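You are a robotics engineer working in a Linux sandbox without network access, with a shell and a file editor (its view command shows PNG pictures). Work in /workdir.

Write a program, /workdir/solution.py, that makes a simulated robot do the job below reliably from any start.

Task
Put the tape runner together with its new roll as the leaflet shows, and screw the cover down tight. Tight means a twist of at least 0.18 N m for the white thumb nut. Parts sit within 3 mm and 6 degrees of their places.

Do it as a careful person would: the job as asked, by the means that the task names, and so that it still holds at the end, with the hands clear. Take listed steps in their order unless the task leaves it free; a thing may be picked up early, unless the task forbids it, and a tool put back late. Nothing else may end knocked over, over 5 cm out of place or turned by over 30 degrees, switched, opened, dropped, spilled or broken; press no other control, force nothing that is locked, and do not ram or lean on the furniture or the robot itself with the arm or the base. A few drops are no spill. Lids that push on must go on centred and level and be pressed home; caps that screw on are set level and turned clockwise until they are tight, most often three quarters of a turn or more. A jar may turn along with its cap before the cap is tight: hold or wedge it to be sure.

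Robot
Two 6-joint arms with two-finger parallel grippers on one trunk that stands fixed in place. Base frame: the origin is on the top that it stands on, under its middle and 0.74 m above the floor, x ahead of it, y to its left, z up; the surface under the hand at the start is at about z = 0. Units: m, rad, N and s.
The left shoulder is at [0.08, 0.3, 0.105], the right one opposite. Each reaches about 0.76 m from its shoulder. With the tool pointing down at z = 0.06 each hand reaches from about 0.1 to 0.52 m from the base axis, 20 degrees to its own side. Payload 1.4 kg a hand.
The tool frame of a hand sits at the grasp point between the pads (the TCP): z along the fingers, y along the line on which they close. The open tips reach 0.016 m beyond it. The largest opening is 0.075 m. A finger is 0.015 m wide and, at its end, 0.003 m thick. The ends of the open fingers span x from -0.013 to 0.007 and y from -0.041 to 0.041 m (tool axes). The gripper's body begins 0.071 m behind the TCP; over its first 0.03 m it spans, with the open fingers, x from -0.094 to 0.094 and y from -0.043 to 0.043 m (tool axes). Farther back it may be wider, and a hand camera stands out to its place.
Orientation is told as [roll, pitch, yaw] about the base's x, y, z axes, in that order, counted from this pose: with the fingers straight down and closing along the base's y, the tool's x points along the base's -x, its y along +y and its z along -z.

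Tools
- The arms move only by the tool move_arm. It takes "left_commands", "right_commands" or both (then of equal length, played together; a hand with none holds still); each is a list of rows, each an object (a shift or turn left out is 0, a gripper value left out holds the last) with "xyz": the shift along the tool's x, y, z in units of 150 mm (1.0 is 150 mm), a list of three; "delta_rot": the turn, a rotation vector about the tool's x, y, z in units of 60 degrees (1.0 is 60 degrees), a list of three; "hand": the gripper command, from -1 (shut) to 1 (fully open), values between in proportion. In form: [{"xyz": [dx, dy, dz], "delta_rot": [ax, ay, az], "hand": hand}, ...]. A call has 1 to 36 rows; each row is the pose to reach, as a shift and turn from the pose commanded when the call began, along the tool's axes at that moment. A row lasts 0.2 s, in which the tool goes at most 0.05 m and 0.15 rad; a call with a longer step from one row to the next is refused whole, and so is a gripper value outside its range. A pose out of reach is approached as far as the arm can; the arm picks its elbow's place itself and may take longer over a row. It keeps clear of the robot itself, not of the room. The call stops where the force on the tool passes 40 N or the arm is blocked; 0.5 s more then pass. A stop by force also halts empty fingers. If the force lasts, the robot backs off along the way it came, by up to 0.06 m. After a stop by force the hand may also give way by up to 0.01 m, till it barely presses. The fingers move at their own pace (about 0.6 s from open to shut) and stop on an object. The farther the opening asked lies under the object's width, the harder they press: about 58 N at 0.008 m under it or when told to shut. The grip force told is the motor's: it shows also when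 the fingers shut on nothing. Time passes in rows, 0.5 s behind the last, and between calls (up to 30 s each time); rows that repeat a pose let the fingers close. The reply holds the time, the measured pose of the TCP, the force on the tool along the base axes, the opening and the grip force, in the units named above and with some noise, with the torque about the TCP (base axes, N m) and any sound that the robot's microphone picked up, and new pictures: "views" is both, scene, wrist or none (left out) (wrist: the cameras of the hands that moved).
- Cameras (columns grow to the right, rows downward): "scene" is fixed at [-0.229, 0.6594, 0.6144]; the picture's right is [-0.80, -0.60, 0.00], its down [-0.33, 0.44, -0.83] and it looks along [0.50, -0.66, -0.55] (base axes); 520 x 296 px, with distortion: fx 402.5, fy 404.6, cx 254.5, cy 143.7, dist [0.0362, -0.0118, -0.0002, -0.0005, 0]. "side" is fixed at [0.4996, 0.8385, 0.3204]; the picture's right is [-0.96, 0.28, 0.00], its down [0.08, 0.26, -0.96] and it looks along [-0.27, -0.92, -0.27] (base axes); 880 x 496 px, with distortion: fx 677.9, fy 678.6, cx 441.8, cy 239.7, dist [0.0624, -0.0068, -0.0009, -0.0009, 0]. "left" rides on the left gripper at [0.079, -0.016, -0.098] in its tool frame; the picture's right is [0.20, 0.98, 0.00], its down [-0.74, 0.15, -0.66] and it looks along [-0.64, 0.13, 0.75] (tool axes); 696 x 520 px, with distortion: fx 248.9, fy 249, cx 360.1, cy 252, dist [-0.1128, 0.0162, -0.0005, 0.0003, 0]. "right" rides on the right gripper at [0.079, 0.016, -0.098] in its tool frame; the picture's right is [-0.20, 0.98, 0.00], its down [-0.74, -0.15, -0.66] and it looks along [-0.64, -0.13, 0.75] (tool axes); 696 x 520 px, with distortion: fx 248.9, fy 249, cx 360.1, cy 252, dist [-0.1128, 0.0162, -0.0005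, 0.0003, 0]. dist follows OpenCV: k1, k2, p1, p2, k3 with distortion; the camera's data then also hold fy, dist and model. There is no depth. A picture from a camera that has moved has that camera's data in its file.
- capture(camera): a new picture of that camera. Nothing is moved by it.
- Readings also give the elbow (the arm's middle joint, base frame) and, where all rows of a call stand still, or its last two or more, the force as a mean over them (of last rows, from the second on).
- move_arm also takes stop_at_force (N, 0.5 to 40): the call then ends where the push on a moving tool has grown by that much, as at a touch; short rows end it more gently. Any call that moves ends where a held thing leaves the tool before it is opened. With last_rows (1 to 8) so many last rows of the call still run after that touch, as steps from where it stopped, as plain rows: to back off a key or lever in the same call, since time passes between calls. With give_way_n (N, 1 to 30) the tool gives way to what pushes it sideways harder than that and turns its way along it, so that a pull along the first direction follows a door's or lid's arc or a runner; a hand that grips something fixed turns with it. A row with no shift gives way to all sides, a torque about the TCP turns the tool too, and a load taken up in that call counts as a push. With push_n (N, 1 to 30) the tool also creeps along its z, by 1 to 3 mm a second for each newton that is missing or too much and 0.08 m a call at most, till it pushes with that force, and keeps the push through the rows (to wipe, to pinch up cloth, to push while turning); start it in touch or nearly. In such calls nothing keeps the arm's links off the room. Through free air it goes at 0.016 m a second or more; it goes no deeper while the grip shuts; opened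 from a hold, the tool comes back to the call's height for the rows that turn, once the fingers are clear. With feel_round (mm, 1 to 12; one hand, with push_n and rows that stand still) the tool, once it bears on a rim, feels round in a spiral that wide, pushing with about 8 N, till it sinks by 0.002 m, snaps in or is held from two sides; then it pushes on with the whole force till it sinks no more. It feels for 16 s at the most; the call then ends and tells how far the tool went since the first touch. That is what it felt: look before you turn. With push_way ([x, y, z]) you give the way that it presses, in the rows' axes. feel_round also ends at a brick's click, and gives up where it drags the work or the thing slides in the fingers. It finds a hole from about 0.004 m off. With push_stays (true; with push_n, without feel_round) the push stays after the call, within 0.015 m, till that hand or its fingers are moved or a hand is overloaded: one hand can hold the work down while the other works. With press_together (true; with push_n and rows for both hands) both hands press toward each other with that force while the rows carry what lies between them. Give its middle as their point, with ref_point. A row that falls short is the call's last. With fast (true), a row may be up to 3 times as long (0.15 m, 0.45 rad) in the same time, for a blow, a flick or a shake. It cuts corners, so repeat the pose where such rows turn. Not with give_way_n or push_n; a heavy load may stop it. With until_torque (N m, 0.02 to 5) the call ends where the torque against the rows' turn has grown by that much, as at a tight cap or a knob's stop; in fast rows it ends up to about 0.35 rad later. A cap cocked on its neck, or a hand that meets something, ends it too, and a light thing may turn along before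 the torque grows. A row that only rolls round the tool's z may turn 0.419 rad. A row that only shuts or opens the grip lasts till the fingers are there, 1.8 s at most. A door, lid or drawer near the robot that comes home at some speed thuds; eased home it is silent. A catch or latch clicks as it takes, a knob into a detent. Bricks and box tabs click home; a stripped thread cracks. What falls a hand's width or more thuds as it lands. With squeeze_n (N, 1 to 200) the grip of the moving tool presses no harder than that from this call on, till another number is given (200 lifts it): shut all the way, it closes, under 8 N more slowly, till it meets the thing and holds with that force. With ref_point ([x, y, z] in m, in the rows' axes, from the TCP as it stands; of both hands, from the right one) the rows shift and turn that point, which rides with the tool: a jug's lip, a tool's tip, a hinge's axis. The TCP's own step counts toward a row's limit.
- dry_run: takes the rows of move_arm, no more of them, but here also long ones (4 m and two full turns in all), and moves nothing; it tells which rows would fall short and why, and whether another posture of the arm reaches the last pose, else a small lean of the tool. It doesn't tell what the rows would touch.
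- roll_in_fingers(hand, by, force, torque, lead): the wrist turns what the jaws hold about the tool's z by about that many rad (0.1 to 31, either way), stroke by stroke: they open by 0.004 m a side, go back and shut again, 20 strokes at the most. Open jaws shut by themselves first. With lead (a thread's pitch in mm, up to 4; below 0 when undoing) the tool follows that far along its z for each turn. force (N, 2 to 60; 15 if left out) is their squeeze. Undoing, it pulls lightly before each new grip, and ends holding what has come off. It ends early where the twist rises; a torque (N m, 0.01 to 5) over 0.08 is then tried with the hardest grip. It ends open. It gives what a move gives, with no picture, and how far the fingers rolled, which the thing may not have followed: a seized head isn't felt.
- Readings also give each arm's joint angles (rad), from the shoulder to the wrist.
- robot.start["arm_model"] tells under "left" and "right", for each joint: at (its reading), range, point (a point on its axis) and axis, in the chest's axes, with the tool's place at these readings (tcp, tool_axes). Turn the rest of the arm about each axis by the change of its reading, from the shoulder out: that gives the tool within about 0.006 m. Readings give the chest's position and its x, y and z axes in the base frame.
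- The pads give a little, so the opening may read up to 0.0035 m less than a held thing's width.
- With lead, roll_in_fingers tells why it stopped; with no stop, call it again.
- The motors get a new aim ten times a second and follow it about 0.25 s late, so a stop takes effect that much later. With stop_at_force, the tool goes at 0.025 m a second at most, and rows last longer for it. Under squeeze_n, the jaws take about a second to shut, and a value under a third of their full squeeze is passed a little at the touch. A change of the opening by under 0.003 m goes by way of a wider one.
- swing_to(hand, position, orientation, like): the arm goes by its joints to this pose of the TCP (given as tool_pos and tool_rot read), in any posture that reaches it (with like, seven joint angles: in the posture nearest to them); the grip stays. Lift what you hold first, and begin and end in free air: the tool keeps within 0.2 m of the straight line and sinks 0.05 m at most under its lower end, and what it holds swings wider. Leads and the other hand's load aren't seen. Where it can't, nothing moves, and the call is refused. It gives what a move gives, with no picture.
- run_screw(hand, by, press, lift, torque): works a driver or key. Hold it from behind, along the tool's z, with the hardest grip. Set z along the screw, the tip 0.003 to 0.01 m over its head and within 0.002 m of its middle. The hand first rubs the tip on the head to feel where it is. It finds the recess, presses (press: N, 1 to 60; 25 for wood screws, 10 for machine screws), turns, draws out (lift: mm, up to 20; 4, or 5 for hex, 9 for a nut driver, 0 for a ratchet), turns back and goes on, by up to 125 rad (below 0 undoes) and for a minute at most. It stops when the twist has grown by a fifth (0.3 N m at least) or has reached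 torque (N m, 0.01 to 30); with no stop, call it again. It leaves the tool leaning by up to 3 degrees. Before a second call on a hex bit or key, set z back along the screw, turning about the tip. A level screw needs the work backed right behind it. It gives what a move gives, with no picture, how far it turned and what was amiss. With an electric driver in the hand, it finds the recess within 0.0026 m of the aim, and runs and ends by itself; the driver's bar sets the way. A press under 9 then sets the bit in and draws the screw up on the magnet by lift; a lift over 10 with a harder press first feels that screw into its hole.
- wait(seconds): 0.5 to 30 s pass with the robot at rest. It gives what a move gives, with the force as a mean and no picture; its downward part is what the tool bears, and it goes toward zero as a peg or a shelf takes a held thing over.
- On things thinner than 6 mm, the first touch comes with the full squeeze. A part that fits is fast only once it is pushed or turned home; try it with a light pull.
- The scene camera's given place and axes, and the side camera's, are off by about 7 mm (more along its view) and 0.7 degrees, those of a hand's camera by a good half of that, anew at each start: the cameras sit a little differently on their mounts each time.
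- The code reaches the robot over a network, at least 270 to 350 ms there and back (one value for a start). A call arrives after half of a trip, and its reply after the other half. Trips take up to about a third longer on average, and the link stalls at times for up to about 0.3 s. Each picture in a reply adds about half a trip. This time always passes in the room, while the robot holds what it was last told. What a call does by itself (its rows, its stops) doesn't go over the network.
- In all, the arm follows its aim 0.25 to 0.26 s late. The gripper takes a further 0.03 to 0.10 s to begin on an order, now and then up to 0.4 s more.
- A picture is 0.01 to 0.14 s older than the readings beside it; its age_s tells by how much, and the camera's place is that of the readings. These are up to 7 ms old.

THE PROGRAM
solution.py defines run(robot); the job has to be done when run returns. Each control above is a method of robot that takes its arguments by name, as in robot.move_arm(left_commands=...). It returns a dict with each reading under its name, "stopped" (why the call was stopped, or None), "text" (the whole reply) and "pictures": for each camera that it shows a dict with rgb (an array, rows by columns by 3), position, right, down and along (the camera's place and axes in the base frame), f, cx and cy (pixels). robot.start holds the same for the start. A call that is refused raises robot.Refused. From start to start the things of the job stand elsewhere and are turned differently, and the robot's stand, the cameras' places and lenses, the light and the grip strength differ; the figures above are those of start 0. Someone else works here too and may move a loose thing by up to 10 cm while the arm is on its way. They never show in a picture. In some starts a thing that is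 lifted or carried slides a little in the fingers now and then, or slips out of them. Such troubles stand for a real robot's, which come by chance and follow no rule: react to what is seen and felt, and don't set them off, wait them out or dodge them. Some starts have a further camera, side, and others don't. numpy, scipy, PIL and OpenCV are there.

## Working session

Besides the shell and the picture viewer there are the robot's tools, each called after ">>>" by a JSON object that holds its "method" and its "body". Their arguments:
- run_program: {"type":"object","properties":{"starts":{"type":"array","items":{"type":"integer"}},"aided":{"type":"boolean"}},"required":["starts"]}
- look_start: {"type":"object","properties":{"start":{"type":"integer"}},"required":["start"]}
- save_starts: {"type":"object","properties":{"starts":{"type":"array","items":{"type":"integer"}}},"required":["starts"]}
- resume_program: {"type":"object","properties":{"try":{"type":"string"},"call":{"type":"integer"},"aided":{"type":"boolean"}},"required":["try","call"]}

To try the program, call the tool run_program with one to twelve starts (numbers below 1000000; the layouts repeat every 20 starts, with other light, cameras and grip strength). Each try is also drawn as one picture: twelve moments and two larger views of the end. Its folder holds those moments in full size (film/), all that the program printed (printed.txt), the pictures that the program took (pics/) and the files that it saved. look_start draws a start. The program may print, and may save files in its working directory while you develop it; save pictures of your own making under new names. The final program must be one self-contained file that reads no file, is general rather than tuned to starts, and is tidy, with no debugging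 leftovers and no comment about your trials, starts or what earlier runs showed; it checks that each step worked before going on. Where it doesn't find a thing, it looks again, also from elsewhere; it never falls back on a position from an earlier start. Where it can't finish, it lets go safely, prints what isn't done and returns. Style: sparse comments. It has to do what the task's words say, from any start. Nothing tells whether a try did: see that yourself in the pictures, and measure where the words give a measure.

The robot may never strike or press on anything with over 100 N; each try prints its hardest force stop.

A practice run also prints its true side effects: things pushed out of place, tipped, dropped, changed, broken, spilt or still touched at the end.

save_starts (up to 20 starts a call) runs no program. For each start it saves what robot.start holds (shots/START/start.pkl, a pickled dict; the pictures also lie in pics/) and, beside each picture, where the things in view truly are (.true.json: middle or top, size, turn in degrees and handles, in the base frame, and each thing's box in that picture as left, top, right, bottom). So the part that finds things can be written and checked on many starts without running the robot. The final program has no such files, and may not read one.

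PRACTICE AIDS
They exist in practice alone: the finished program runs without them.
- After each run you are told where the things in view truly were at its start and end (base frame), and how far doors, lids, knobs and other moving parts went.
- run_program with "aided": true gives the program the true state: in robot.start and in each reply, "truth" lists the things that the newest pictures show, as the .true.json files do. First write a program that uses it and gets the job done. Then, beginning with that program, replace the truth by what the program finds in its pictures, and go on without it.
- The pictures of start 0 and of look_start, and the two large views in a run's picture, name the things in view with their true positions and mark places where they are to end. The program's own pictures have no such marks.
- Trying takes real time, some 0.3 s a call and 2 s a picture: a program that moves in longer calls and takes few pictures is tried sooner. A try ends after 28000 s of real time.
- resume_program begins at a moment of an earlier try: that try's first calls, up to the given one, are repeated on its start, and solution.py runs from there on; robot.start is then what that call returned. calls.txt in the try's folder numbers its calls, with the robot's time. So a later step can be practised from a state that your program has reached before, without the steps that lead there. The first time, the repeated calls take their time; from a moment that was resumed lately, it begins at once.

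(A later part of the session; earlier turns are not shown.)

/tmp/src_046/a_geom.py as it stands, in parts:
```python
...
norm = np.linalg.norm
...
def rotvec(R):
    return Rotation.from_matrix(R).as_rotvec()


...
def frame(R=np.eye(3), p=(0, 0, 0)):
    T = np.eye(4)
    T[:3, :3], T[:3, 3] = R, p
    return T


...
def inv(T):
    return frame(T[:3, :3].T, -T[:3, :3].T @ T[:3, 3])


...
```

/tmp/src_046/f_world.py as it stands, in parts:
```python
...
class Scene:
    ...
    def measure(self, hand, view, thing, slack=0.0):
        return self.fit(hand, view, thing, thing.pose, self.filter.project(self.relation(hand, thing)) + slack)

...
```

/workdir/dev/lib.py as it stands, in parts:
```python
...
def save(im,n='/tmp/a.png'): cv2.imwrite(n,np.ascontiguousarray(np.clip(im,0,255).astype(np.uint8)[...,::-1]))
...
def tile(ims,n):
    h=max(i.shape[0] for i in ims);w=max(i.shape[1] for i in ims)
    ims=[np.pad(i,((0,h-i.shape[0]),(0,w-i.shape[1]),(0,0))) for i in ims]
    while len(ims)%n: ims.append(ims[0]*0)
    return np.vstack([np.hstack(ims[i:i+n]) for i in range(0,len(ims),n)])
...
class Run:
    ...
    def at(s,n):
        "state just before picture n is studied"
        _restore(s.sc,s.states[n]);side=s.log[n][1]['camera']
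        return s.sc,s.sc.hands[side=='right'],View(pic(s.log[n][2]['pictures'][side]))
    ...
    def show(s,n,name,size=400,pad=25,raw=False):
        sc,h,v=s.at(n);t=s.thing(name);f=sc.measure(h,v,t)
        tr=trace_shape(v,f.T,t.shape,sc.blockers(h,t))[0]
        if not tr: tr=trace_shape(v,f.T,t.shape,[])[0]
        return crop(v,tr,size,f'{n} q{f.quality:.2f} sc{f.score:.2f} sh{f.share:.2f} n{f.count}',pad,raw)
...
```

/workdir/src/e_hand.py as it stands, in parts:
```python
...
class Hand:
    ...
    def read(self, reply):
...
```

```bash
cd /workdir; cut -c1-190 runs/047_start35/trace.txt | sed -n '/STAGED/,$p' | head -110; grep -n "plan\|STAGED" runs/047_start{11,24}/trace.txt | cut -c1-170
```

```text
STAGED nose roller gap 9.0 mm, axis [ 0.  1. -0.]
#24 take_part nose roller
#24 take nose roller . 0.0298
   plan nose roller none
   plan nose roller none
#24 take nose roller .
   plan nose roller cost5.3 right pitch 28->-36 yaw 90->4 to [ 356. -100.   12.] 1.5s
   plan nose roller cost6.1 right pitch 28->-36 yaw -90->11 to [ 356. -101.   12.] 1.1s
   25 mv r n4 at [ 154. -138.   53.] short [-0.1  0.1  0.9] [-0.6 -0.1  0.1] F[-0.5 -1.8 -0.3] T-0.01 w33.5   
   26 see nose roller True q1.00 sc0.82 sh1.00 su0 d[ 0.1 -0.   0.1] [-0.  -0.   0.1] tilt90.0r 
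   26 detect nose roller [ 161. -165.    9.] tilt90.0r
#26 pick right nose roller [11. -7. 17.]
   27 mv r n2 at [ 152. -149.   35.] short [ 1.   0.9 -0.3] [ 0.2 -0.1  0.2] F[-0.5  0.6  0.9] T-0.05 w33.5   
   28 see nose roller True q1.00 sc0.83 sh0.95 su1 d[-0.1 -0.2 -0. ] [-0.  -0.   0.1] tilt90.0r 
   29 mv r n2 at [ 151. -153.   26.] short [ 2.  -3.6 -7.3] [-1.1 -1.   0.4] F[-2.8  9.6 32.5] T0.29 w33.9   
   30 see nose roller True q0.97 sc0.72 sh0.90 su18 d[0.4 0.2 1.7] [-0.1  0.2 -0.4] tilt90.0r 
   31 mv r n1 at [ 152. -147.   29.] short [  1.3  -9.9 -10.2] [-2.8 -0.7  0.2] F[ 0.3  3.  17.8] T-0.10 w33.4 stopped in row 2 (right hand): the force on the tool passed its limit at 51 N (
Setback: the right hand does not get to the nose roller.
#31 recover left
   32 mv l n1 at [214. 326. 143.] short [ 0.  -0.4  0.4] [ 0.  -0.1 -0.1] F[-1.8 -0.4 -1.1] T0.00 w75.0   
#32 recover right
   33 mv r n1 at [ 151. -151.   30.] short [ 1.3  1.6 -2.8] [ 0.4 -0.6  0.1] F[-0.8  3.7 18.7] T0.07 w33.8   
   34 mv r n9 at [ 151. -153.   94.] short [0.4 2.6 5.8] [ 1.4 -0.5 -0.3] F[ 0.1 -0.3 -1.1] T0.04 w33.4   
#34 take_part nose roller
#34 take nose roller . 0.0298
   plan nose roller none
   plan nose roller none
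#34 take nose roller .
   plan nose roller cost8.0 right pitch 27->-36 yaw 82->34 to [ 381. -302.    4.] 1.4s
   plan nose roller cost6.3 right pitch 28->-36 yaw -90->11 to [ 356. -101.   12.] 1.1s
   35 mv r n38 at [ 156. -193.  129.] short [  0.5   0.7 -71.3] [ 1.   0.1 -0.2] F[ 0.5 -1.1  0.6] T0.00 w33.4 out of reach  
Setback: the right hand was stopped: out of reach.
#35 recover left
   36 mv l n1 at [215. 327. 143.] short [-0.5 -0.2 -0.7] [-0.   0.  -0.1] F[-0.1 -0.9  0.4] T0.01 w75.0   
#36 recover right
   37 mv r n2 at [ 158. -193.  136.] short [-1.3  0.5  1.5] [ 0.2  0.1 -0. ] F[-1.3  0.9 -0.8] T-0.01 w33.4   
   38 mv r n1 at [ 158. -193.  136.] short [0.2 0.  0.4] [ 0. -0. -0.] F[-0.4  1.   0.2] T0.00 w33.4   
#38 take_part nose roller
#38 take nose roller . 0.0298
   plan nose roller none
   plan nose roller none
#38 take nose roller .
   plan nose roller cost9.0 right pitch 27->-36 yaw -98->11 to [ 356. -101.   12.] 1.1s
   plan nose roller cost8.1 right pitch 27->-36 yaw 82->34 to [ 381. -302.    4.] 1.4s
   39 mv r n26 at [ 153. -136.   58.] short [ 0.8  0.1 -0.8] [-0.1 -0.2  0.8] F[-0.5 -1.1  1.1] T-0.01 w33.4   
   40 see nose roller True q0.98 sc0.74 sh1.00 su2 d[0.1 0.2 0.1] [ 0.1 -0.  -0.1] tilt90.0r 
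   40 detect nose roller [ 161. -165.    9.] tilt90.0r
#40 pick right nose roller [14.  2. 19.]
   41 mv r n2 at [ 158. -147.   40.] short [-0.5  0.4 -1.1] [ 0.  -0.1  0.3] F[ 0.1  0.8 -0.1] T-0.02 w33.4   
   42 see nose roller True q1.00 sc0.79 sh1.00 su0 d[ 0.   0.1 -0. ] [-0.2  0.1  0.3] tilt90.0r 
   43 mv r n2 at [ 161. -152.   31.] short [ 1.3 -3.2 -7.7] [-0.6  0.  -0.2] F[-8.   6.4 23.2] T0.68 w33.7   
   44 see nose roller True q0.99 sc0.73 sh1.00 su2 d[0.2 0.1 0.3] [-0.  0.  0.] tilt90.0r 
   45 mv r n1 at [ 161. -151.   29.] short [ 1.2 -4.  -5.7] [-0.5 -0.7 -0.1] F[-8.5  6.3 29.3] T0.68 w33.7   
   46 mv r n1 at [ 161. -152.   29.] short [ 1.2 -2.9 -5.4] [-0.4 -0.6 -0.2] F[-7.8  8.9 32.6] T0.74 w33.5   
Setback: the right hand does not get to the nose roller.
#46 recover left
   47 mv l n1 at [215. 327. 144.] short [-0.2 -0.1 -0.7] [ 0.  0. -0.] F[-0.8 -0.6 -0.5] T0.00 w75.0   
#47 recover right
   48 mv r n9 at [ 163. -154.   95.] short [-1.6  1.6  5.1] [ 0.5  0.1 -0.1] F[-0.3  0.3 -2. ] T-0.02 w33.6   
#48 take_part nose roller
#48 take nose roller . 0.0298
   plan nose roller none
   plan nose roller none
#48 take nose roller .
   plan nose roller cost8.0 right pitch 27->-36 yaw 82->34 to [ 381. -302.    4.] 1.3s
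   plan nose roller cost8.9 right pitch 27->-36 yaw -98->11 to [ 356. -101.   12.] 1.1s
   49 mv r n2 at [ 156. -139.   58.] short [-2.5  2.2 -0.2] [ 0.4  0.1 -0. ] F[0.2 0.  1.1] T0.03 w33.6   
   50 see nose roller True q0.99 sc0.78 sh1.00 su1 d[ 0.   0.2 -0.1] [ 0.  0. -0.] tilt90.0r 
   50 detect nose roller [ 161. -165.    9.] tilt90.0r
#50 pick right nose roller [14.  2. 19.]
   51 mv r n2 at [ 157. -149.   37.] short [1.3 2.  1.4] [-0.1  0.4  0.2] F[0.3 1.1 1.2] T-0.04 w33.6   
   52 see nose roller True q0.95 sc0.71 sh1.00 su0 d[-0.1 -0.1 -0. ] [ 0. -0. -0.] tilt90.0r 
   53 mv r n2 at [ 159. -155.   27.] short [ 2.8 -0.7 -4.1] [-0.6 -0.  -0.1] F[-9.8  8.  28.2] T0.81 w33.6   
   54 see nose roller True q0.96 sc0.63 sh1.00 su0 d[1.1 0.7 0.5] [ 0.2 -0.1 -0.5] tilt90.0r 
   55 mv r n1 at [ 160. -150.   30.] short [ 1.  -6.3 -7.2] [-1.8  0.4 -0.1] F[-3.7  4.4 17.1] T0.35 w33.6 stopped in row 2 (right hand): the force on the tool passed its limit at 41 N (the 
Setback: the right hand does not get to the nose roller.
#55 recover left
   56 mv l n1 at [215. 327. 145.] short [-0.3 -0.3 -0.6] [-0.   0.1 -0. ] F[-1.8 -0.6 -1.1] T0.00 w75.0   
#56 recover right
   57 mv r n1 at [ 161. -153.   31.] short [-1.3  1.3 -2.8] [ 0.4  0.9 -0.2] F[-6.8  5.  24.4] T0.46 w33.2   
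   58 mv r n9 at [ 162. -157.   95.] short [-0.9  3.1  5.2] [ 1.1 -0.4  0. ] F[ 0.8  0.6 -1.5] T-0.02 w33.7   
#58 take_part nose roller
#58 take nose roller . 0.0298
   plan nose roller none
   plan nose roller none
#58 take nose roller .
   plan nose roller cost11.4 right pitch 28->-36 yaw 90->4 to [ 356. -100.   12.] 1.5s
   plan nose roller cost8.9 right pitch 27->-36 yaw -97->11 to [ 356. -101.   12.] 1.0s
   59 mv r n26 at [ 165. -197.   55.] short [0.8 3.2 3.6] [ 1.1 -0.6 -0.4] F[ 0.7 -0.8  0.4] T-0.02 w33.7   
   60 see nose roller True q0.90 sc0.78 sh1.00 su5 d[-0.6  1.3 -0.1] [-0.3 -0.1  0.3] tilt90.0r 
   60 detect nose roller [ 161. -166.    9.] tilt90.0r
#60 pick right nose roller [15.  3. 19.]
   61 mv r n2 at [ 161. -187.   37.] short [-0.6  2.9  2.3] [ 0.8 -0.2 -0.1] F[-0.7 -0.6  0.7] T0.04 w33.7   
   62 see nose roller True q0.95 sc0.79 sh0.96 su2 d[-0.8  0.7 -0.2] [-0.1 -0.2 -0.1] tilt90.0r 
   63 mv r n2 at [ 157. -176.   26.] short [-0.5  0.7 -1.7] [-0.1 -0.5  0.4] F[ 2.3 -4.7 15.6] T0.00 w33.3   
   64 see nose roller True q0.91 sc0.75 sh0.81 su1 d[ 0.3 -0.   0.1] [-0.1  0.1  0.2] tilt90.0r 
   65 mv r n1 at [ 157. -174.   26.] short [-0.1 -1.4 -2. ] [-0.8 -0.2  0.2] F[ 1.3 -2.9 15.4] T0.05 w33.3   
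   66 mv r n1 at [ 157. -174.   26.] short [-0.3 -1.5 -2. ] [-0.9 -0.3  0.2] F[ 1.8 -1.6 12.7] T0.06 w33.6   
   67 grip (0,) -> 16.5 F[ 2.8 -2.2 10.5] 
#67 hold right nose roller
#67 put_down right .
   68 mv r n34 at [ 399. -309.   37.] short [2.9 0.9 0.9] [ 0.3 -0.5 -0. ] F[-0.2  1.1  1.9] T0.01 w16.5   
   69 see nose roller True q0.97 sc0.76 sh0.53 su4 d[1.  0.3 0.7] [0.3 0.1 0.6] tilt25.9 
   70 mv r n3 at [ 401. -308.   28.] short [ 1.5  0.  -2.1] [ 0.5 -0.2  0.2] F[-2.1 -2.7  7.5] T0.02 w16.5   
#70 release right .
   71 grip (0.028000000000000004,) -> 27.6 F[ 0.   0.3 -0.8] 
   72 mv r n4 at [ 383. -324.   58.] short [0.3 0.7 4. ] [ 0.7 -0.4  0.5] F[-0.4  0.  -0.8] T-0.05 w27.6   
   73 see nose roller True q0.95 sc0.73 sh1.00 su2 d[ 5.4 -0.5 -3.3] [ 0.2 -0.   0.4] tilt0.0r 
   73 detect nose roller [ 407. -303.   10.] tilt0.0r
RESULT tilt 0 at [ 407. -303.   10.]
runs/047_start11/trace.txt:16:   plan nose roller cost4.4 left pitch -0->-0 yaw -1->-89 to [201.  28.   9.] 1.1s
runs/047_start11/trace.txt:17:   plan nose roller cost4.9 left pitch -0->-0 yaw 179->-89 to [201.  28.   9.] 1.6s
runs/047_start11/trace.txt:37:STAGED nose roller gap 9.7 mm, axis [ 0. -1. -0.]
runs/047_start11/trace.txt:40:   plan nose roller none
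runs/047_start11/trace.txt:41:   plan nose roller none
runs/047_start11/trace.txt:43:   plan nose roller cost11.1 right pitch -34->-34 yaw 91->39 to [293.  31.  17.] 0.9s
runs/047_start11/trace.txt:44:   plan nose roller cost10.9 left pitch -34->-34 yaw -89->-68 to [ 314. -209.    9.] 0.8s
runs/047_start11/trace.txt:66:   plan nose roller none
runs/047_start11/trace.txt:67:   plan nose roller none
runs/047_start11/trace.txt:69:   plan nose roller cost3.4 right pitch 28->-36 yaw 112->16 to [ 406. -226.    4.] 1.1s
runs/047_start11/trace.txt:70:   plan nose roller cost3.4 right pitch 38->-36 yaw -68->14 to [ 407. -226.    2.] 0.9s
runs/047_start11/trace.txt:101:   plan nose roller cost1.5 right pitch -16->-16 yaw 18->87 to [160. 152.  13.] 1.6s
runs/047_start24/trace.txt:16:   plan nose roller cost4.6 right pitch -0->0 yaw 170->90 to [ 197. -110.    9.] 1.8s
runs/047_start24/trace.txt:17:   plan nose roller cost5.3 right pitch -0->0 yaw -10->90 to [ 197. -110.    9.] 1.1s
runs/047_start24/trace.txt:38:STAGED nose roller gap 10.0 mm, axis [ 0.2  1.  -0. ]
runs/047_start24/trace.txt:41:   plan nose roller none
runs/047_start24/trace.txt:42:   plan nose roller none
runs/047_start24/trace.txt:44:   plan nose roller cost11.3 right pitch 20->20 yaw 81->131 to [ 267. -133.   17.] 1.1s
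runs/047_start24/trace.txt:45:   plan nose roller cost12.1 left pitch -13->-13 yaw -99->-45 to [253. -93.  17.] 0.7s
runs/047_start24/trace.txt:68:   plan nose roller none
runs/047_start24/trace.txt:69:   plan nose roller none
runs/047_start24/trace.txt:71:   plan nose roller cost3.2 right pitch 28->-36 yaw 132->36 to [ 331. -103.   12.] 1.3s
runs/047_start24/trace.txt:72:   plan nose roller cost3.1 right pitch 38->-36 yaw -48->39 to [ 333. -102.   10.] 1.0s
```

```bash
cd /workdir; grep -n "^#.* \(take\|fit_part\|release\)\|Setback" runs/047_start250/trace.txt | cut -c1-100 | tr '\n' ';'; echo; n=$(grep -n "pick .* nose roller" runs/047_start250/trace.txt | head -1 | cut -d: -f1); sed -n "$n,$((n+75))p" runs/047_start250/trace.txt | cut -c1-190
```

```text
17:#8 take_case;18:#8 take case .;35:Setback: the left hand was stopped: stopped in row 20 (left hand): the held thing left the tool; ;39:#20 release left .;47:#25 take_case;48:#25 take case .;66:#37 release left .;71:#40 take_part small wheel;72:#40 take small wheel . 0.0292;85:#48 fit_part left;107:#61 release left .;114:#64 take_part large wheel;115:#64 take large wheel . 0.0513;128:#72 fit_part left;141:#79 release left .;148:#82 take_part spool;149:#82 take spool . 0.0290;163:#91 fit_part left;179:#100 release left .;186:#103 take_part tape roll;187:#103 take tape roll . 0.0473;199:#110 fit_part left;222:#123 release left .;229:#126 take_part guide roller;230:#126 take guide roller . 0.0298;248:#137 fit_part right;264:#146 release right .;271:#149 take_part nose roller;272:#149 take nose roller . 0.0298;285:#157 fit_part right;360:Setback: the nose roller does not go on.;367:#204 fit_part right;448:Setback: the nose roller does not go on.;455:#255 fit_part right;539:Setback: the nose roller does not go on.;550:#311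 release right .;555:#314 take_part nose roller;556:#314 take nose roller . 0.0298;570:#323 fit_part right;586:#332 release right .;593:#335 take_part cover;594:#335 take cover . 0.0330;596:#335 take cover .;611:#345 fit_part left;616:#348 release left .;621:#351 take_part cover;622:#351 take cover . 0.0330;636:#360 fit_part left;701:Setback: the cover does not go on.;708:#417 fit_part left;713:#420 release left .;718:#423 take_part cover;719:#423 take cover . 0.0330;732:#431 fit_part left;735:Setback: the left hand was stopped: stopped in row 11 (left hand): the held thing left the tool;;739:#433 release left .;747:#438 take_part cover;748:#438 take cover . 0.0330;762:#447 fit_part left;780:#460 release left .;787:#463 take_part thumb nut;788:#463 take thumb nut . 0.0151;802:#472 fit_part left;818:#481 release left .;
#151 pick right nose roller [-4. -1. 25.]
   152 mv r n2 at [ 297. -214.   49.] short [-0.1 -0.9  0.5] [-0.5 -0.3 -0.3] F[-0.4 -0.9  1.1] T0.02 w34.1   
   153 see nose roller True q0.99 sc0.63 sh1.00 su0 d[-0.1 -0.   0.1] [ 0. -0. -0.] tilt0.1r 
   154 mv r n2 at [ 300. -213.   32.] short [-0.9 -0.7 -0.1] [-0.2 -0.2 -0.2] F[0.9 0.  0.6] T0.00 w34.1   
   155 see nose roller True q0.99 sc0.58 sh1.00 su3 d[-0.3  0.  -0.1] [ 0.1 -0.  -0. ] tilt0.1r 
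   156 mv r n1 at [ 300. -214.   32.] short [-1.1 -0.3 -0. ] [-0.2  0.  -0.3] F[ 1.5  1.5 -0.1] T-0.01 w34.1   
   157 grip (0,) -> 16.8 F[-0.7 -0.3  0.3] 
#157 hold right nose roller
#157 step
#157 fit_part right
#157 present right [387.   7.  13.]
   158 mv r n18 at [385.   4.  68.] short [ 0.7  0.9 -0.8] [0.2 0.2 0.6] F[1.9 1.7 0.9] T-0.03 w16.7   misfit [ 0.3 -1.2 30.6] [ 0.1 -0.3  0. ]
   159 see case True q0.73 sc0.45 sh0.82 su1 d[-1.9  2.3  0.3] [0. 0. 0.] tilt0.1r 
   159 see nose roller True q0.99 sc0.54 sh0.46 su1 d[-0.4 -0.2  0.1] [ 0.1 -0.  -0.1] tilt0.7 misfit [ 4.1 -3.  29.9] [-0.  -0.6  0. ]
#159 line_up right 0.0248
   160 mv r n2 at [384.   6.  63.] short [-0.   1.5 -0.4] [-0.  -0.  -0.2] F[-1.6 -1.9 -0.3] T-0.03 w16.7   misfit [ 1.  -1.1 25.2] [-0.  0.  0.]
   161 see case True q0.62 sc0.40 sh0.81 su2 d[ 0.1 -0.   0.4] [ 0.1  0.  -0. ] tilt0.1r 
   161 see nose roller True q0.99 sc0.57 sh0.46 su0 d[-0.1 -0.1  0.2] [ 0.1  0.  -0.1] tilt0.3 misfit [ 2.6 -0.9 25.4] [ 0.  -0.2  0. ]
   162 mv r n1 at [385.   5.  63.] short [-1.2  1.6 -0.4] [ 0.2  0.2 -0. ] F[-2.3 -3.1 -0.8] T-0.01 w16.7   misfit [ 2.  -0.4 25.2] [ 0.  -0.2  0. ]
   163 see case True q0.61 sc0.40 sh0.81 su1 d[-0.   0.   0.2] [0. 0. 0.] tilt0.1r 
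   163 see nose roller True q1.00 sc0.55 sh0.46 su0 d[-0.1 -0.   0.1] [ 0.   0.1 -0.1] tilt0.4 misfit [ 2.2 -0.3 25. ] [-0.1 -0.3  0. ]
   164 mv r n1 at [385.   6.  62.] short [-0.7  0.9  0.2] [ 0.1  0.  -0. ] F[1.2 1.  0.5] T0.05 w16.7   misfit [ 1.2 -0.3 24.6] [-0.1 -0.1  0. ]
   165 see case True q0.65 sc0.43 sh0.80 su1 d[-0.   0.   0.1] [ 0.  0. -0.] tilt0.1r 
   165 see nose roller True q0.96 sc0.51 sh0.46 su0 d[-0.  -0.   0.1] [-0.   0.1 -0.2] tilt0.3 misfit [ 0.9 -0.3 24.2] [-0.2 -0.1  0. ]
   166 mv r n5 at [384.   6.  56.] short [ 0.2  0.8 -3.7] [0.2 0.  0. ] F[-0.4 -2.2  3.6] T-0.01 w16.7   misfit [ 0.4 -0.8 18.4] [-0.2 -0.2  0. ]
   167 see case True q0.59 sc0.38 sh0.79 su1 d[-0.   0.   0.1] [0. 0. 0.] tilt0.1r 
   167 see nose roller True q0.94 sc0.53 sh0.46 su0 d[-0.  -0.   0.1] [-0.   0.1 -0.1] tilt0.4 misfit [ 1.5 -0.1 19.1] [-0.  -0.3  0. ]
   168 mv r n2 at [386.   7.  61.] short [-2.   0.1  2.8] [0.2 0.2 0. ] F[-1.9 -1.8 -2. ] T-0.01 w16.7   misfit [ 1.7  1.3 23. ] [ 0.  -0.3  0. ]
   169 see case True q0.63 sc0.40 sh0.80 su1 d[-0.   0.   0.1] [ 0.  0. -0.] tilt0.1r 
   169 see nose roller True q0.98 sc0.51 sh0.46 su0 d[-0.  -0.   0.1] [-0.   0.1 -0. ] tilt0.4 misfit [ 1.6  1.2 22.5] [-0.1 -0.3  0. ]
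#169 line_up right 0.0248
   170 mv r n1 at [385.   7.  60.] short [-0.8  0.2  2.5] [ 0.3  0.1 -0.1] F[2.2 2.4 0.6] T0.03 w16.7   misfit [ 0.8  0.3 22.3] [-0.2 -0.2  0. ]
   171 see case True q0.65 sc0.41 sh0.80 su1 d[0.  0.  0.1] [ 0.  0. -0.] tilt0.1r 
   171 see nose roller True q0.93 sc0.51 sh0.46 su0 d[-0.  -0.   0.1] [-0.   0.  -0.1] tilt0.4 misfit [ 1.   0.4 21.9] [-0.2 -0.2  0. ]
   172 mv r n1 at [384.   6.  61.] short [-0.3  0.7  2.3] [ 0.3 -0.1 -0. ] F[2.3 2.3 0.3] T0.04 w16.7   misfit [ 0.8 -0.5 22.4] [-0.3 -0.1  0. ]
   173 see case True q0.67 sc0.43 sh0.80 su1 d[-0.   0.   0.1] [ 0.  0. -0.] tilt0.1r 
   173 see nose roller True q0.92 sc0.52 sh0.46 su0 d[-0.  0.  0.] [-0.   0.  -0.1] tilt0.4 misfit [ 0.7 -0.7 22.3] [-0.3 -0.1  0. ]
   174 mv r n4 at [384.   6.  57.] short [-0.3  0.7 -4.2] [-0.1  0.3  0. ] F[2.2 1.8 7.7] T-0.03 w16.7   misfit [ 0.8 -0.2 19. ] [ 0.3 -0.2  0. ]
   175 see case True q0.62 sc0.38 sh0.80 su1 d[-0.   0.   0.1] [0. 0. 0.] tilt0.1r 
   175 see nose roller True q0.94 sc0.53 sh0.46 su0 d[-0.  0.  0.] [-0.   0.  -0.1] tilt0.4 misfit [ 1.   0.1 19.4] [ 0.3 -0.2  0. ]
   176 mv r n2 at [384.   8.  64.] short [-0.2 -0.6  0.2] [-0.   0.3 -0.1] F[-2.  -2.7 -1.1] T-0.03 w16.7   misfit [-0.1  0.7 25.6] [ 0.3 -0.2  0. ]
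   177 see case True q0.64 sc0.41 sh0.81 su1 d[-0.   0.   0.1] [ 0.  0. -0.] tilt0.1r 
   177 see nose roller True q0.96 sc0.52 sh0.46 su0 d[-0. -0.  0.] [-0.   0.  -0.2] tilt0.3 misfit [-0.2  0.6 25.2] [ 0.2 -0.2  0. ]
#177 line_up right 0.0248
   178 mv r n6 at [384.   6.  57.] short [ 1.2  0.3 -4.4] [-0.   0.1  0.2] F[ 2.2  1.4 11.3] T0.00 w16.7   misfit [ 0.5 -1.  19.2] [ 0.1 -0.1  0. ]
   179 see case True q0.60 sc0.38 sh0.79 su1 d[-0.   0.   0.1] [ 0.  0. -0.] tilt0.1r 
   179 see nose roller True q0.94 sc0.52 sh0.46 su0 d[-0.  0.  0.] [-0.1  0.  -0.1] tilt0.2 misfit [-0.4 -0.5 20.1] [ 0.2 -0.1  0. ]
   180 mv r n2 at [384.   8.  62.] short [ 0.1 -1.   2. ] [-0.2  0.  -0. ] F[-2.3 -2.8 -1.1] T0.01 w16.7   misfit [-0.8  0.8 23.9] [0.2 0.1 0. ]
   181 see case True q0.65 sc0.45 sh0.80 su0 d[-0.   0.   0.1] [ 0.  0. -0.] tilt0.1r 
   181 see nose roller True q0.88 sc0.50 sh0.46 su0 d[-0.  0.  0.] [-0.   0.  -0.1] tilt0.1 misfit [-1.1  0.7 23.5] [0.1 0.2 0. ]
#181 line_up right 0.0248
   182 mv r n1 at [384.   8.  61.] short [ 0.  -0.4  1.5] [-0.  -0.2  0.1] F[0.3 1.  1.7] T-0.01 w16.7   misfit [-0.4  0.3 23.3] [-0.1  0.2  0. ]
   183 see case True q0.64 sc0.42 sh0.80 su1 d[-0.   0.   0.1] [0. 0. 0.] tilt0.1r 
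   183 see nose roller True q0.88 sc0.50 sh0.46 su0 d[-0.  0.  0.] [-0.   0.  -0.1] tilt0.2 misfit [-1.   0.5 23.2] [-0.1  0.2  0. ]
   184 mv r n1 at [384.   8.  61.] short [ 0.  -0.6  1.7] [-0.1 -0.2  0.1] F[0.9 0.3 0.4] T0.03 w16.7   misfit [-0.5  0.4 23.1] [-0.1  0.2  0. ]
   185 see case True q0.66 sc0.44 sh0.80 su1 d[-0.   0.   0.1] [ 0.  0. -0.] tilt0.1r 
   185 see nose roller True q0.90 sc0.52 sh0.46 su0 d[-0.  0.  0.] [-0.   0.  -0.1] tilt0.2 misfit [-0.5  0.3 23.1] [-0.1  0.2  0. ]
   186 mv r n5 at [383.   8.  57.] short [ 0.8  0.2 -4.4] [-0.2 -0.1 -0.2] F[-2.9 -2.1  5.8] T-0.01 w16.7   misfit [-1.6  0.1 19.2] [0.1 0.2 0. ]
   187 see case True q0.59 sc0.38 sh0.80 su1 d[-0.   0.   0.1] [ 0.  0. -0.] tilt0.2r 
   187 see nose roller True q0.92 sc0.52 sh0.46 su0 d[-0.  0.  0.] [-0.1  0.  -0.1] tilt0.2 misfit [-0.4  0.2 20.1] [0.2 0.2 0. ]
   188 mv r n2 at [384.   8.  62.] short [0.3 0.  2.4] [-0.3 -0.1  0. ] F[-0.3 -1.4 -0.9] T-0.02 w16.7   misfit [-0.3 -0.1 23.5] [0.1 0.3 0. ]
   189 see case True q0.68 sc0.45 sh0.80 su0 d[-0.   0.   0.1] [ 0.  0. -0.] tilt0.2r 
   189 see nose roller True q0.91 sc0.50 sh0.46 su0 d[-0.  0.  0.] [-0.   0.  -0.1] tilt0.2 misfit [-0.4 -0.4 22.7] [0.  0.3 0. ]
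#189 line_up right 0.0248
   190 mv r n4 at [383.   8.  58.] short [ 0.8 -1.4 -4.8] [-0.4  0.1 -0.1] F[ 3.5  1.9 10.5] T-0.01 w16.7   misfit [-1.2 -0.4 19.6] [0.4 0.2 0. ]
   191 see case True q0.56 sc0.35 sh0.80 su1 d[-0.   0.   0.1] [ 0.  0. -0.] tilt0.2r 
   191 see nose roller True q0.92 sc0.51 sh0.46 su0 d[-0.  0.  0.] [-0.   0.  -0.1] tilt0.4 misfit [-0.4  0.  20.1] [0.5 0.2 0. ]
   192 mv r n2 at [385.   8.  62.] short [-0.5 -0.6  1.7] [-0.1 -0.2  0. ] F[-4.1 -3.2 -1.5] T-0.02 w16.7   misfit [-0.1  0.7 24.1] [-0.   0.2  0. ]
   193 see case True q0.66 sc0.43 sh0.80 su0 d[-0.   0.   0.1] [ 0.  0. -0.] tilt0.2r 
   193 see nose roller True q0.96 sc0.53 sh0.46 su0 d[-0. -0.  0.] [-0.   0.  -0.1] tilt0.2 misfit [-0.3  0.6 24. ] [-0.1  0.3  0. ]
#193 line_up right 0.0248
   194 mv r n5 at [384.   7.  57.] short [ 1.3  0.9 -4.5] [-0.1 -0.2  0.1] F[ 1.3  1.5 11.4] T-0.04 w16.7   misfit [-0.1 -0.4 19.3] [-0.1  0.3  0. ]
   195 see case True q0.64 sc0.42 sh0.80 su1 d[-0.   0.   0.1] [0. 0. 0.] tilt0.2r 
   195 see nose roller True q0.92 sc0.52 sh0.46 su0 d[-0.  0.  0.] [-0.   0.  -0.1] tilt0.2 misfit [-0.3 -0.  20.1] [0.  0.3 0. ]
   196 mv r n2 at [384.   8.  62.] short [-0.1 -0.6  2.1] [-0.4 -0.  -0.1] F[-2.7 -2.2 -0.4] T0.04 w16.7   misfit [-0.4  0.6 23.8] [0.3 0.3 0. ]
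   197 see case True q0.68 sc0.45 sh0.80 su0 d[-0.   0.   0.1] [ 0.  0. -0.] tilt0.2r 
```

```bash
cd /workdir; export OMP_NUM_THREADS=1; sed -n 30,80p dev/lib.py; cat dev/ov.sh; cat src/c_view.py
```

```text
    im=np.clip(zoom(view.image,s),0,255).astype(np.uint8)
    for t in things or [sc.board]+sc.things:
        if not t.known: continue
        for tr in trace_shape(view,inv(hand.pose@hand.mount)@t.pose,t.shape,sc.blockers(hand,t))[0]:
            off,w=view.find_edges(tr.uv,tr.normal,1.5,tr.rule)
            for u,o,ww in zip(tr.uv,off,w):
                cv2.circle(im,tuple((((u+.5)*s-.5)*16).astype(int)),12,((0,255,0) if tr.telling else (0,255,255)) if ww>0 and abs(o)<.8 else (255,0,0),-1,cv2.LINE_AA,4)
    return np.ascontiguousarray(im[::-1,::-1])
_rec=open('/workdir/dev/rec.py').read()
exec(_rec[:_rec.index('class _Rec')])
class Run:
    def __init__(s,run,start=None):
        s.dir=os.path.dirname(glob.glob(f'/workdir/runs/{run:03d}_start{"*" if start is None else start}/log.pkl')[0])
        s.log=pickle.load(open(s.dir+'/log.pkl','rb'));s.states=pickle.load(open(s.dir+'/states.pkl','rb'))
        st=dict(s.log[0][2]);st['pictures']={k:pic(p) for k,p in st['pictures'].items()};s.sc=Assembler(Stub(st))
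        for h in s.sc.hands: h.lens=View(pic(st['pictures'][h.side]))
    def at(s,n):
        "state just before picture n is studied"
        _restore(s.sc,s.states[n]);side=s.log[n][1]['camera']
        return s.sc,s.sc.hands[side=='right'],View(pic(s.log[n][2]['pictures'][side]))
    def thing(s,name): return next(t for t in s.sc.things+[s.sc.board] if t.name.startswith(name))
    def show(s,n,name,size=400,pad=25,raw=False):
        sc,h,v=s.at(n);t=s.thing(name);f=sc.measure(h,v,t)
        tr=trace_shape(v,f.T,t.shape,sc.blockers(h,t))[0]
        if not tr: tr=trace_shape(v,f.T,t.shape,[])[0]
        return crop(v,tr,size,f'{n} q{f.quality:.2f} sc{f.score:.2f} sh{f.share:.2f} n{f.count}',pad,raw)
restore=_restore
#!/bin/bash
grep -v '^   [0-9]' /workdir/runs/$(printf %03d $1)_start$2/trace.txt | grep -v -E 'line_up| hold | release | present |step$| take |recover| pick |fit_part' | cut -c1-110


# ---------------------------------------------------------------- pictures

class View:
    """A hand camera's picture, white-balanced on the gripper's grey body and dimmed if that is too bright."""

    def __init__(self, picture):
        rgb = picture["rgb"]
        self.focal = np.array([picture["f"], picture.get("fy", picture["f"])])
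        self.centre = np.array([picture["cx"], picture["cy"]])
        self.distortion = np.array(picture.get("dist", np.zeros(5)), float)
        self.size = np.array(rgb.shape[1::-1])
        self.told = frame(orthogonal([picture[k] for k in ("right", "down", "along")]), picture["position"])
        column = int(self.centre[0])
        grey = rgb[-45:-5, column - 25:column + 25].mean((0, 1)) + 1
        # A colour cast shows less in what is bright.
        image = rgb * (grey.mean() / grey) ** ((420.0 - rgb) / (420 - grey.mean()))
        # Red clips first; it is guessed from how far green is over blue.
        guess = image[..., 1] * np.clip(image[..., 1] / (image[..., 2] + 1), 1, 1.2)
        image[..., 0] = np.maximum(image[..., 0], guess * (rgb[..., 0] > 250))
        self.gain = min(1, 70 / grey.mean())
        self.image = (self.gain * image).astype(np.float32)

    def pixels(self, X):
        xy = X[..., :2] / np.maximum(X[..., 2:], 0.005)
        x, y = xy[..., 0], xy[..., 1]
        r2 = x * x + y * y
        k1, k2, p1, p2 = self.distortion[:4]
        skew = np.stack([2 * p1 * x * y + p2 * (r2 + 2 * x * x),
                         2 * p2 * x * y + p1 * (r2 + 2 * y * y)], -1)
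        return (xy * (1 + k1 * r2 + k2 * r2 * r2)[..., None] + skew) * self.focal + self.centre

    def rays(self, uv):
        X = np.concatenate([(uv - self.centre) / self.focal, np.ones(uv.shape[:-1] + (1,))], -1)
        for _ in range(15):
            X[..., :2] += (uv - self.pixels(X)) / self.focal
        return X

    def shows(self, X, margin=4):
        uv = self.pixels(X)
        return (X[..., 2] > 0.02) & ((uv > margin) & (uv < self.size - 1 - margin)).all(-1)

    def colours(self, uv):
        uv = uv.astype(np.float32)
        return cv2.remap(self.image, uv[..., 0], uv[..., 1], cv2.INTER_LINEAR,
                         borderMode=cv2.BORDER_REPLICATE)

    def glare(self, uv):
        """How nearly the picture is clipped to white at these places, from 0 to 1."""
        return ramp(self.colours(uv).min(-1) / self.gain, 232, 248)

    def find_edges(self, uv, normal, reach, rule):
        """Offset along each normal to the best edge that fits the rule, and its weight."""
        t = np.arange(-round(2 * reach) - 4, round(2 * reach) + 5) / 2
        line = uv[:, None] + t[:, None] * normal[:, None]
        along = (normal[:, ::-1] * [1, -1])[:, None]
        colour = sum(self.colours(line + k * along) for k in (-1, 0, 1)) / 3
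        slope = norm(colour[:, 2:] - colour[:, :-2], axis=2)
        before, here, after, t = slope[:, 2:-4], slope[:, 3:-3], slope[:, 4:-2], t[4:-4]
        peak = (here >= before) & (here > after) & (here > 3)
        score = peak * rule(colour[:, :-8], colour[:, 8:]) * here / (here + 40)
        best = (score * np.exp(-0.5 * (t / reach) ** 2)).argmax(1)
        rows = np.arange(len(best))
        found = score[rows, best] > 0
        a, b, c = before[rows, best], here[rows, best], after[rows, best]
        return t[best] + found * 0.25 * (a - c) / np.minimum(a - 2 * b + c, -1e-6), found * b / (b + 12)

    def best_shift(self, traces, reach):
        """The shift in the picture at which an outline meets most edges."""
        steps = np.arange(-reach, reach + 0.1, 1.0 if reach < 12 else 1.5)
        shifts = np.stack(np.meshgrid(steps, steps), -1).reshape(-1, 2)
        total = np.zeros(len(shifts))
        for trace in traces:
            uv, normal = trace.uv[::2, None] + shifts, trace.normal[::2, None]
            inner, outer = self.colours(uv - 1.6 * normal), self.colours(uv + 1.6 * normal)
            contrast = norm(inner - outer, axis=2)
            total += (trace.rule(inner, outer) * contrast / (contrast + 25)).sum(0)
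        return shifts[np.argmax(total * (1 - 0.1 * (norm(shifts, axis=1) / reach) ** 2))]


class Trace:
    """Points on an edge of a model, where the picture should show them."""

    def __init__(self, view, T, points, tangents, rule, telling=1, slop=0.0):
        self.points, self.rule, self.telling = points, rule, telling
        self.slop = slop * view.focal[0] / norm(apply(T, points[0]))
        self.uv = view.pixels(apply(T, points))
        along = view.pixels(apply(T, points + 1e-5 * tangents)) - self.uv
        self.normal = along[:, ::-1] * [1, -1] / (norm(along, axis=1)[:, None] + 1e-15)


def silhouette(view, T, corners):
    seen = apply(T, corners)
    if (seen[:, 2] < 0.02).any():
        seen = seen[seen[:, 2] >= 0.02]
        corners = apply(inv(T), seen)
    if len(corners) < 3:
        return np.empty((0, 3)), np.empty((0, 3))
    flat = seen[:, :2] / seen[:, 2:] * view.focal
    begin = cv2.convexHull(flat.astype(np.float32), returnPoints=False)[:, 0]
    end = np.roll(begin, -1)
    length = norm(flat[end] - flat[begin], axis=1) + 1e-9
    run = np.r_[0, np.cumsum(length)]
    count = int(np.clip(run[-1] / 2, 16, 300))
    s = (np.arange(count) + 0.5) * run[-1] / count
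    k = np.searchsorted(run, s) - 1
    edge = corners[end[k]] - corners[begin[k]]
    return (corners[begin[k]] + edge * ((s - run[k]) / length[k])[:, None],
            edge / (norm(edge, axis=1)[:, None] + 1e-12))


def hidden(X, blockers, or_before=False):
    """Which points (camera frame) lie behind any of the (pose, solid, margin) blockers, or before one."""
    hid = np.zeros(len(X), bool)
    way = X / norm(X, axis=1)[:, None]
    X = X - 3 * MM * way
    for T, solid, margin in blockers:
        near = ~hid & (norm(np.cross(way, apply(T, solid.middle)), axis=1) < solid.radius + margin)
        if near.any():
            back = inv(T)
            hid[near] = solid.pierced(back[:3, 3], apply(back, X[near]), margin)[int(or_before)]
    return hid


def trace_shape(view, T, shape, blockers, alike=()):
    """The shape's edges in sight, and the share of its telling edges that they make up.

    Its outline does not show against the solids that are alike in colour.
    """
    eye = inv(T)[:3, 3]
    traces, possible, in_sight = [], 0, 0
    for edge in shape.edges:
        if edge.facing and edge.facing * unit(eye - edge.corners.mean(0))[2] < 0.2:
            continue
        points, tangents = edge.sample(view, T)
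        if not len(points):
            continue
        X, backed = apply(T, points), np.zeros(len(points), bool)
        shown = (points[:, 2] >= edge.above) & ~hidden(X, alike if edge.telling == 1 else (), True)
        for solid in shape.solids:
            before, met = solid.pierced(eye, points, -0.15 * MM)
            shown &= ~before
            backed |= met
        clear = view.shows(X)
        clear[clear] = ~hidden(X[clear], blockers)
        for rule, where in ((edge.outer, ~backed), (edge.inner, backed)):
            if rule is None:
                continue
            use = shown & where & clear
            if edge.telling == 1:
                possible += (shown & where).sum()
                in_sight += use.sum()
            if rule in (white_edge, steel_edge, any_edge):
                use &= view.glare(view.pixels(X)[:, None] + ring(1.5, sides=4)).min(1) < 0.75
            if use.any():
                traces.append(Trace(view, T, points[use], tangents[use], rule, edge.telling, edge.slop))
    return traces, in_sight / max(possible, 1)


class Fit:
    """Fits a pose in the camera's frame to a picture's edges, held by a prior.

    Two more unknowns are how far outlines seem grown by blur, and how far clipped white spreads, in pixels.
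    """

    GROWTH, GROWTH_DOUBT = np.array([0, 0.5]), np.array([0.15, 0.4])

    def __init__(self, view, T, covariance, tracer, noise=0.3):
        self.view, self.T, self.start, self.noise = view, T, T, noise
        self.quality = self.score = self.count = self.groups = self.surprise = 0.0
        self.prior, self.grown = np.linalg.inv(covariance), self.GROWTH
        traces, self.share = tracer(T)
        traces = [t for t in traces if t.telling]
        if sum(len(t.uv) for t in traces) < 12:
            return
        uv, J = self.slopes(*(np.vstack([getattr(t, k) for t in traces]) for k in ("points", "normal")))
        reach = min(3 * np.sqrt(np.percentile((J @ covariance * J).sum(1), 90)), 30)
        size = np.ptp(uv, axis=0).max()
        if reach > size / 6:
            move = view.best_shift(traces, reach)
            self.solve([(t, t.normal @ move, np.ones(len(t.uv))) for t in traces], 1.5)
            reach = size / 6
        while reach > 3.5:
            self.refine(tracer, reach)
            reach *= 0.6
        for reach in (3, 2, 1.5):
            self.refine(tracer, reach)

    def slopes(self, points, normal):
        X = apply(self.T, points)
        uv = self.view.pixels(X)
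        slope = ((self.view.pixels(X + np.eye(3)[:, None] * 1e-6) - uv) * normal).sum(2).T * 1e6
        slope = slope @ self.T[:3, :3]
        return uv, np.c_[slope, np.cross(points, slope)]

    def refine(self, tracer, reach):
        traces, self.share = tracer(self.T)
        traces = [t for t in traces if t.telling or reach <= 6]
        self.quality = self.score = self.count = 0
        if any(t.telling for t in traces):
            self.solve([(t, *self.view.find_edges(t.uv, t.normal, reach + t.slop, t.rule)) for t in traces],
                       reach / 4)

    def solve(self, found, scale):
        points = np.vstack([t.points for t, _, _ in found])
        normal = np.vstack([t.normal for t, _, _ in found])
        target = np.vstack([t.uv + offset[:, None] * t.normal for t, offset, _ in found])
        weight = np.concatenate([w for _, _, w in found])
        telling = np.concatenate([np.full(len(w), t.telling) for t, _, w in found])
        slop = np.concatenate([np.full(len(w), 1 + t.slop / self.noise) for t, _, w in found])
        # Neighbouring points err alike, so a long outline counts as fewer of them.
        sigma = self.noise * max(2.0, np.sqrt(len(points) / 30)) * max(1, scale * 2)
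        glare = self.view.glare(np.stack([target - 2 * normal, target + 2 * normal], 1))
        growth = np.c_[np.ones(len(points)), (glare[:, 0] - glare[:, 1]) * (scale < 1.5)]
        for _ in range(3):
            uv, J = self.slopes(points, normal)
            J = np.c_[J, growth] / slop[:, None]
            error = (((uv - target) * normal).sum(1) + growth @ self.grown) / slop
            W = weight ** 2 / (1 + (error / scale) ** 2) / sigma ** 2
            info, pull = J.T @ (J * W[:, None]), -J.T @ (W * error)
            info[6:, 6:] += np.diag(self.GROWTH_DOUBT ** -2)
            pull[6:] -= (self.grown - self.GROWTH) * self.GROWTH_DOUBT ** -2
            total, offset = info.copy(), untwist(inv(self.start) @ self.T)
            total[:6, :6] += self.prior
            step = np.linalg.solve(total, pull - np.r_[self.prior @ offset, 0, 0])
            self.T, self.grown = self.T @ twist(step), self.grown + step[6:]
        traded = info[:6, 6:] @ np.linalg.inv(info[6:, 6:])
        self.info = info[:6, :6] - traded @ info[6:, :6]
        self.pull = pull[:6] - traded @ pull[6:] + self.info @ offset
        self.surprise = offset @ self.prior @ offset
        self.count, self.groups = (telling > 0).sum(), sum((telling == k).sum() > 7 for k in (1, 2))
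        met = (weight > 0) / (1 + (error / (2.7 * self.noise)) ** 4)
        shares = [(met[telling == k].sum() + 2) / ((telling == k).sum() + 2) for k in (1, 2)]
        self.quality = min(shares[0], 1.4 * shares[1])
        self.score = np.mean(np.sqrt(weight) / (1 + (error / (1.5 * self.noise)) ** 2))
```

```bash
cd /workdir; export OMP_NUM_THREADS=1; cat > /tmp/d2.py <<'E'
exec(open('/workdir/dev/lib.py').read())
np.set_printoptions(precision=2,suppress=True,linewidth=200)
r=Run(47,250)
ims=[r.show(165,'case',900,10),r.show(165,'case',900,10,raw=True)]
save(tile(ims,2))
print(r.log[165][2]['truth'][0])
for n in sorted(k for k in r.states if isinstance(k,int) and k<170):
    sc,h,v=r.at(n)
    if not sc.case.known: continue
    f=sc.measure(h,v,sc.case)
    if f.share>.4: print(n,h.side,'q%.2f sc%.2f sh%.2f'%(f.quality,f.score,f.share),'grown',f.grown,'dist',round(norm(f.T[:3,3])*1000))
for h in sc.hands: print(h.side,'mount',h.mount[:3,3]*1000, rotvec((inv(h.lens.told)@frame(np.eye(3)))[:3,:3])*0, 'focal',h.lens.focal,h.lens.centre,h.lens.distortion,h.lens.gain)
E
python /tmp/d2.py
```

```text
{'name': 'tape runner case', 'centre': [0.32, 0.063, 0.033], 'size': [0.175, 0.088, 0.049], 'yaw': 140.0, 'tilt': 0, 'foot_top_z': [0.008, 0.057]}
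11 left q0.90 sc0.53 sh0.88 grown [-0.   0.5] dist 181
13 left q0.92 sc0.51 sh0.89 grown [0.03 0.5 ] dist 162
15 left q0.90 sc0.53 sh0.87 grown [0.03 0.5 ] dist 146
27 left q0.99 sc0.62 sh0.84 grown [0.01 0.5 ] dist 175
29 left q0.98 sc0.60 sh0.83 grown [0.03 0.5 ] dist 155
31 left q0.96 sc0.60 sh0.82 grown [0.  0.5] dist 139
36 left q0.98 sc0.66 sh0.80 grown [0.01 0.5 ] dist 137
40 left q1.00 sc0.70 sh0.84 grown [-0.01  0.5 ] dist 173
50 left q0.97 sc0.66 sh0.85 grown [0.01 0.5 ] dist 168
52 left q0.93 sc0.62 sh0.86 grown [0.02 0.5 ] dist 163
54 left q0.93 sc0.64 sh0.86 grown [0.12 0.5 ] dist 163
56 left q0.94 sc0.64 sh0.86 grown [0.03 0.5 ] dist 163
58 left q0.97 sc0.69 sh0.86 grown [0.02 0.5 ] dist 164
60 left q0.94 sc0.65 sh0.85 grown [0.03 0.5 ] dist 154
64 left q0.91 sc0.65 sh0.89 grown [0.05 0.5 ] dist 176
66 left q0.97 sc0.63 sh0.77 grown [0.02 0.5 ] dist 198
68 left q0.98 sc0.61 sh0.70 grown [0.02 0.5 ] dist 180
70 left q0.97 sc0.59 sh0.58 grown [-0.   0.5] dist 165
74 left q0.93 sc0.68 sh0.68 grown [-0.   0.5] dist 202
76 left q0.94 sc0.68 sh0.69 grown [0.03 0.5 ] dist 198
78 left q0.98 sc0.70 sh0.71 grown [-0.   0.5] dist 190
82 left q0.99 sc0.70 sh0.78 grown [0.04 0.5 ] dist 190
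93 left q0.99 sc0.69 sh0.84 grown [0.02 0.5 ] dist 164
95 left q0.99 sc0.69 sh0.85 grown [0.01 0.5 ] dist 159
97 left q0.99 sc0.69 sh0.84 grown [0.05 0.5 ] dist 159
99 left q0.99 sc0.68 sh0.82 grown [0.03 0.5 ] dist 149
103 left q0.99 sc0.71 sh0.95 grown [0.02 0.5 ] dist 171
112 left q0.97 sc0.70 sh0.65 grown [-0.02  0.5 ] dist 198
114 left q0.90 sc0.63 sh0.66 grown [0.05 0.5 ] dist 192
116 left q0.94 sc0.68 sh0.66 grown [0.04 0.5 ] dist 191
118 left q0.96 sc0.71 sh0.61 grown [-0.04  0.5 ] dist 184
120 left q0.98 sc0.72 sh0.62 grown [0.01 0.5 ] dist 175
122 left q0.94 sc0.68 sh0.63 grown [-0.03  0.5 ] dist 168
126 left q0.98 sc0.71 sh0.83 grown [0.01 0.5 ] dist 187
139 right q0.68 sc0.44 sh0.74 grown [-0.06  0.5 ] dist 183
141 right q0.63 sc0.42 sh0.71 grown [0.01 0.5 ] dist 179
143 right q0.75 sc0.47 sh0.72 grown [0.01 0.5 ] dist 179
145 right q0.79 sc0.51 sh0.71 grown [-0.05  0.5 ] dist 175
149 right q0.65 sc0.44 sh0.76 grown [-0.05  0.5 ] dist 194
151 right q0.90 sc0.69 sh0.54 grown [-0.27  0.5 ] dist 359
153 right q0.90 sc0.71 sh0.46 grown [-0.28  0.5 ] dist 349
159 right q0.54 sc0.35 sh0.82 grown [-0.16  0.5 ] dist 206
161 right q0.71 sc0.46 sh0.80 grown [-0.16  0.5 ] dist 202
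163 right q0.69 sc0.44 sh0.81 grown [-0.19  0.5 ] dist 201
165 right q0.72 sc0.47 sh0.80 grown [-0.17  0.5 ] dist 200
167 right q0.60 sc0.37 sh0.79 grown [-0.18  0.5 ] dist 197
169 right q0.65 sc0.44 sh0.81 grown [-0.12  0.5 ] dist 199
left mount [  76.56  -15.59 -103.63] [-0. -0. -0.] focal [248.9 249. ] [360.1 252. ] [-0.11  0.02 -0.    0.    0.  ] 1
right mount [ 72.64  15.75 -93.91] [-0. -0. -0.] focal [248.9 249. ] [360.1 252. ] [-0.11  0.02 -0.    0.    0.  ] 1
```

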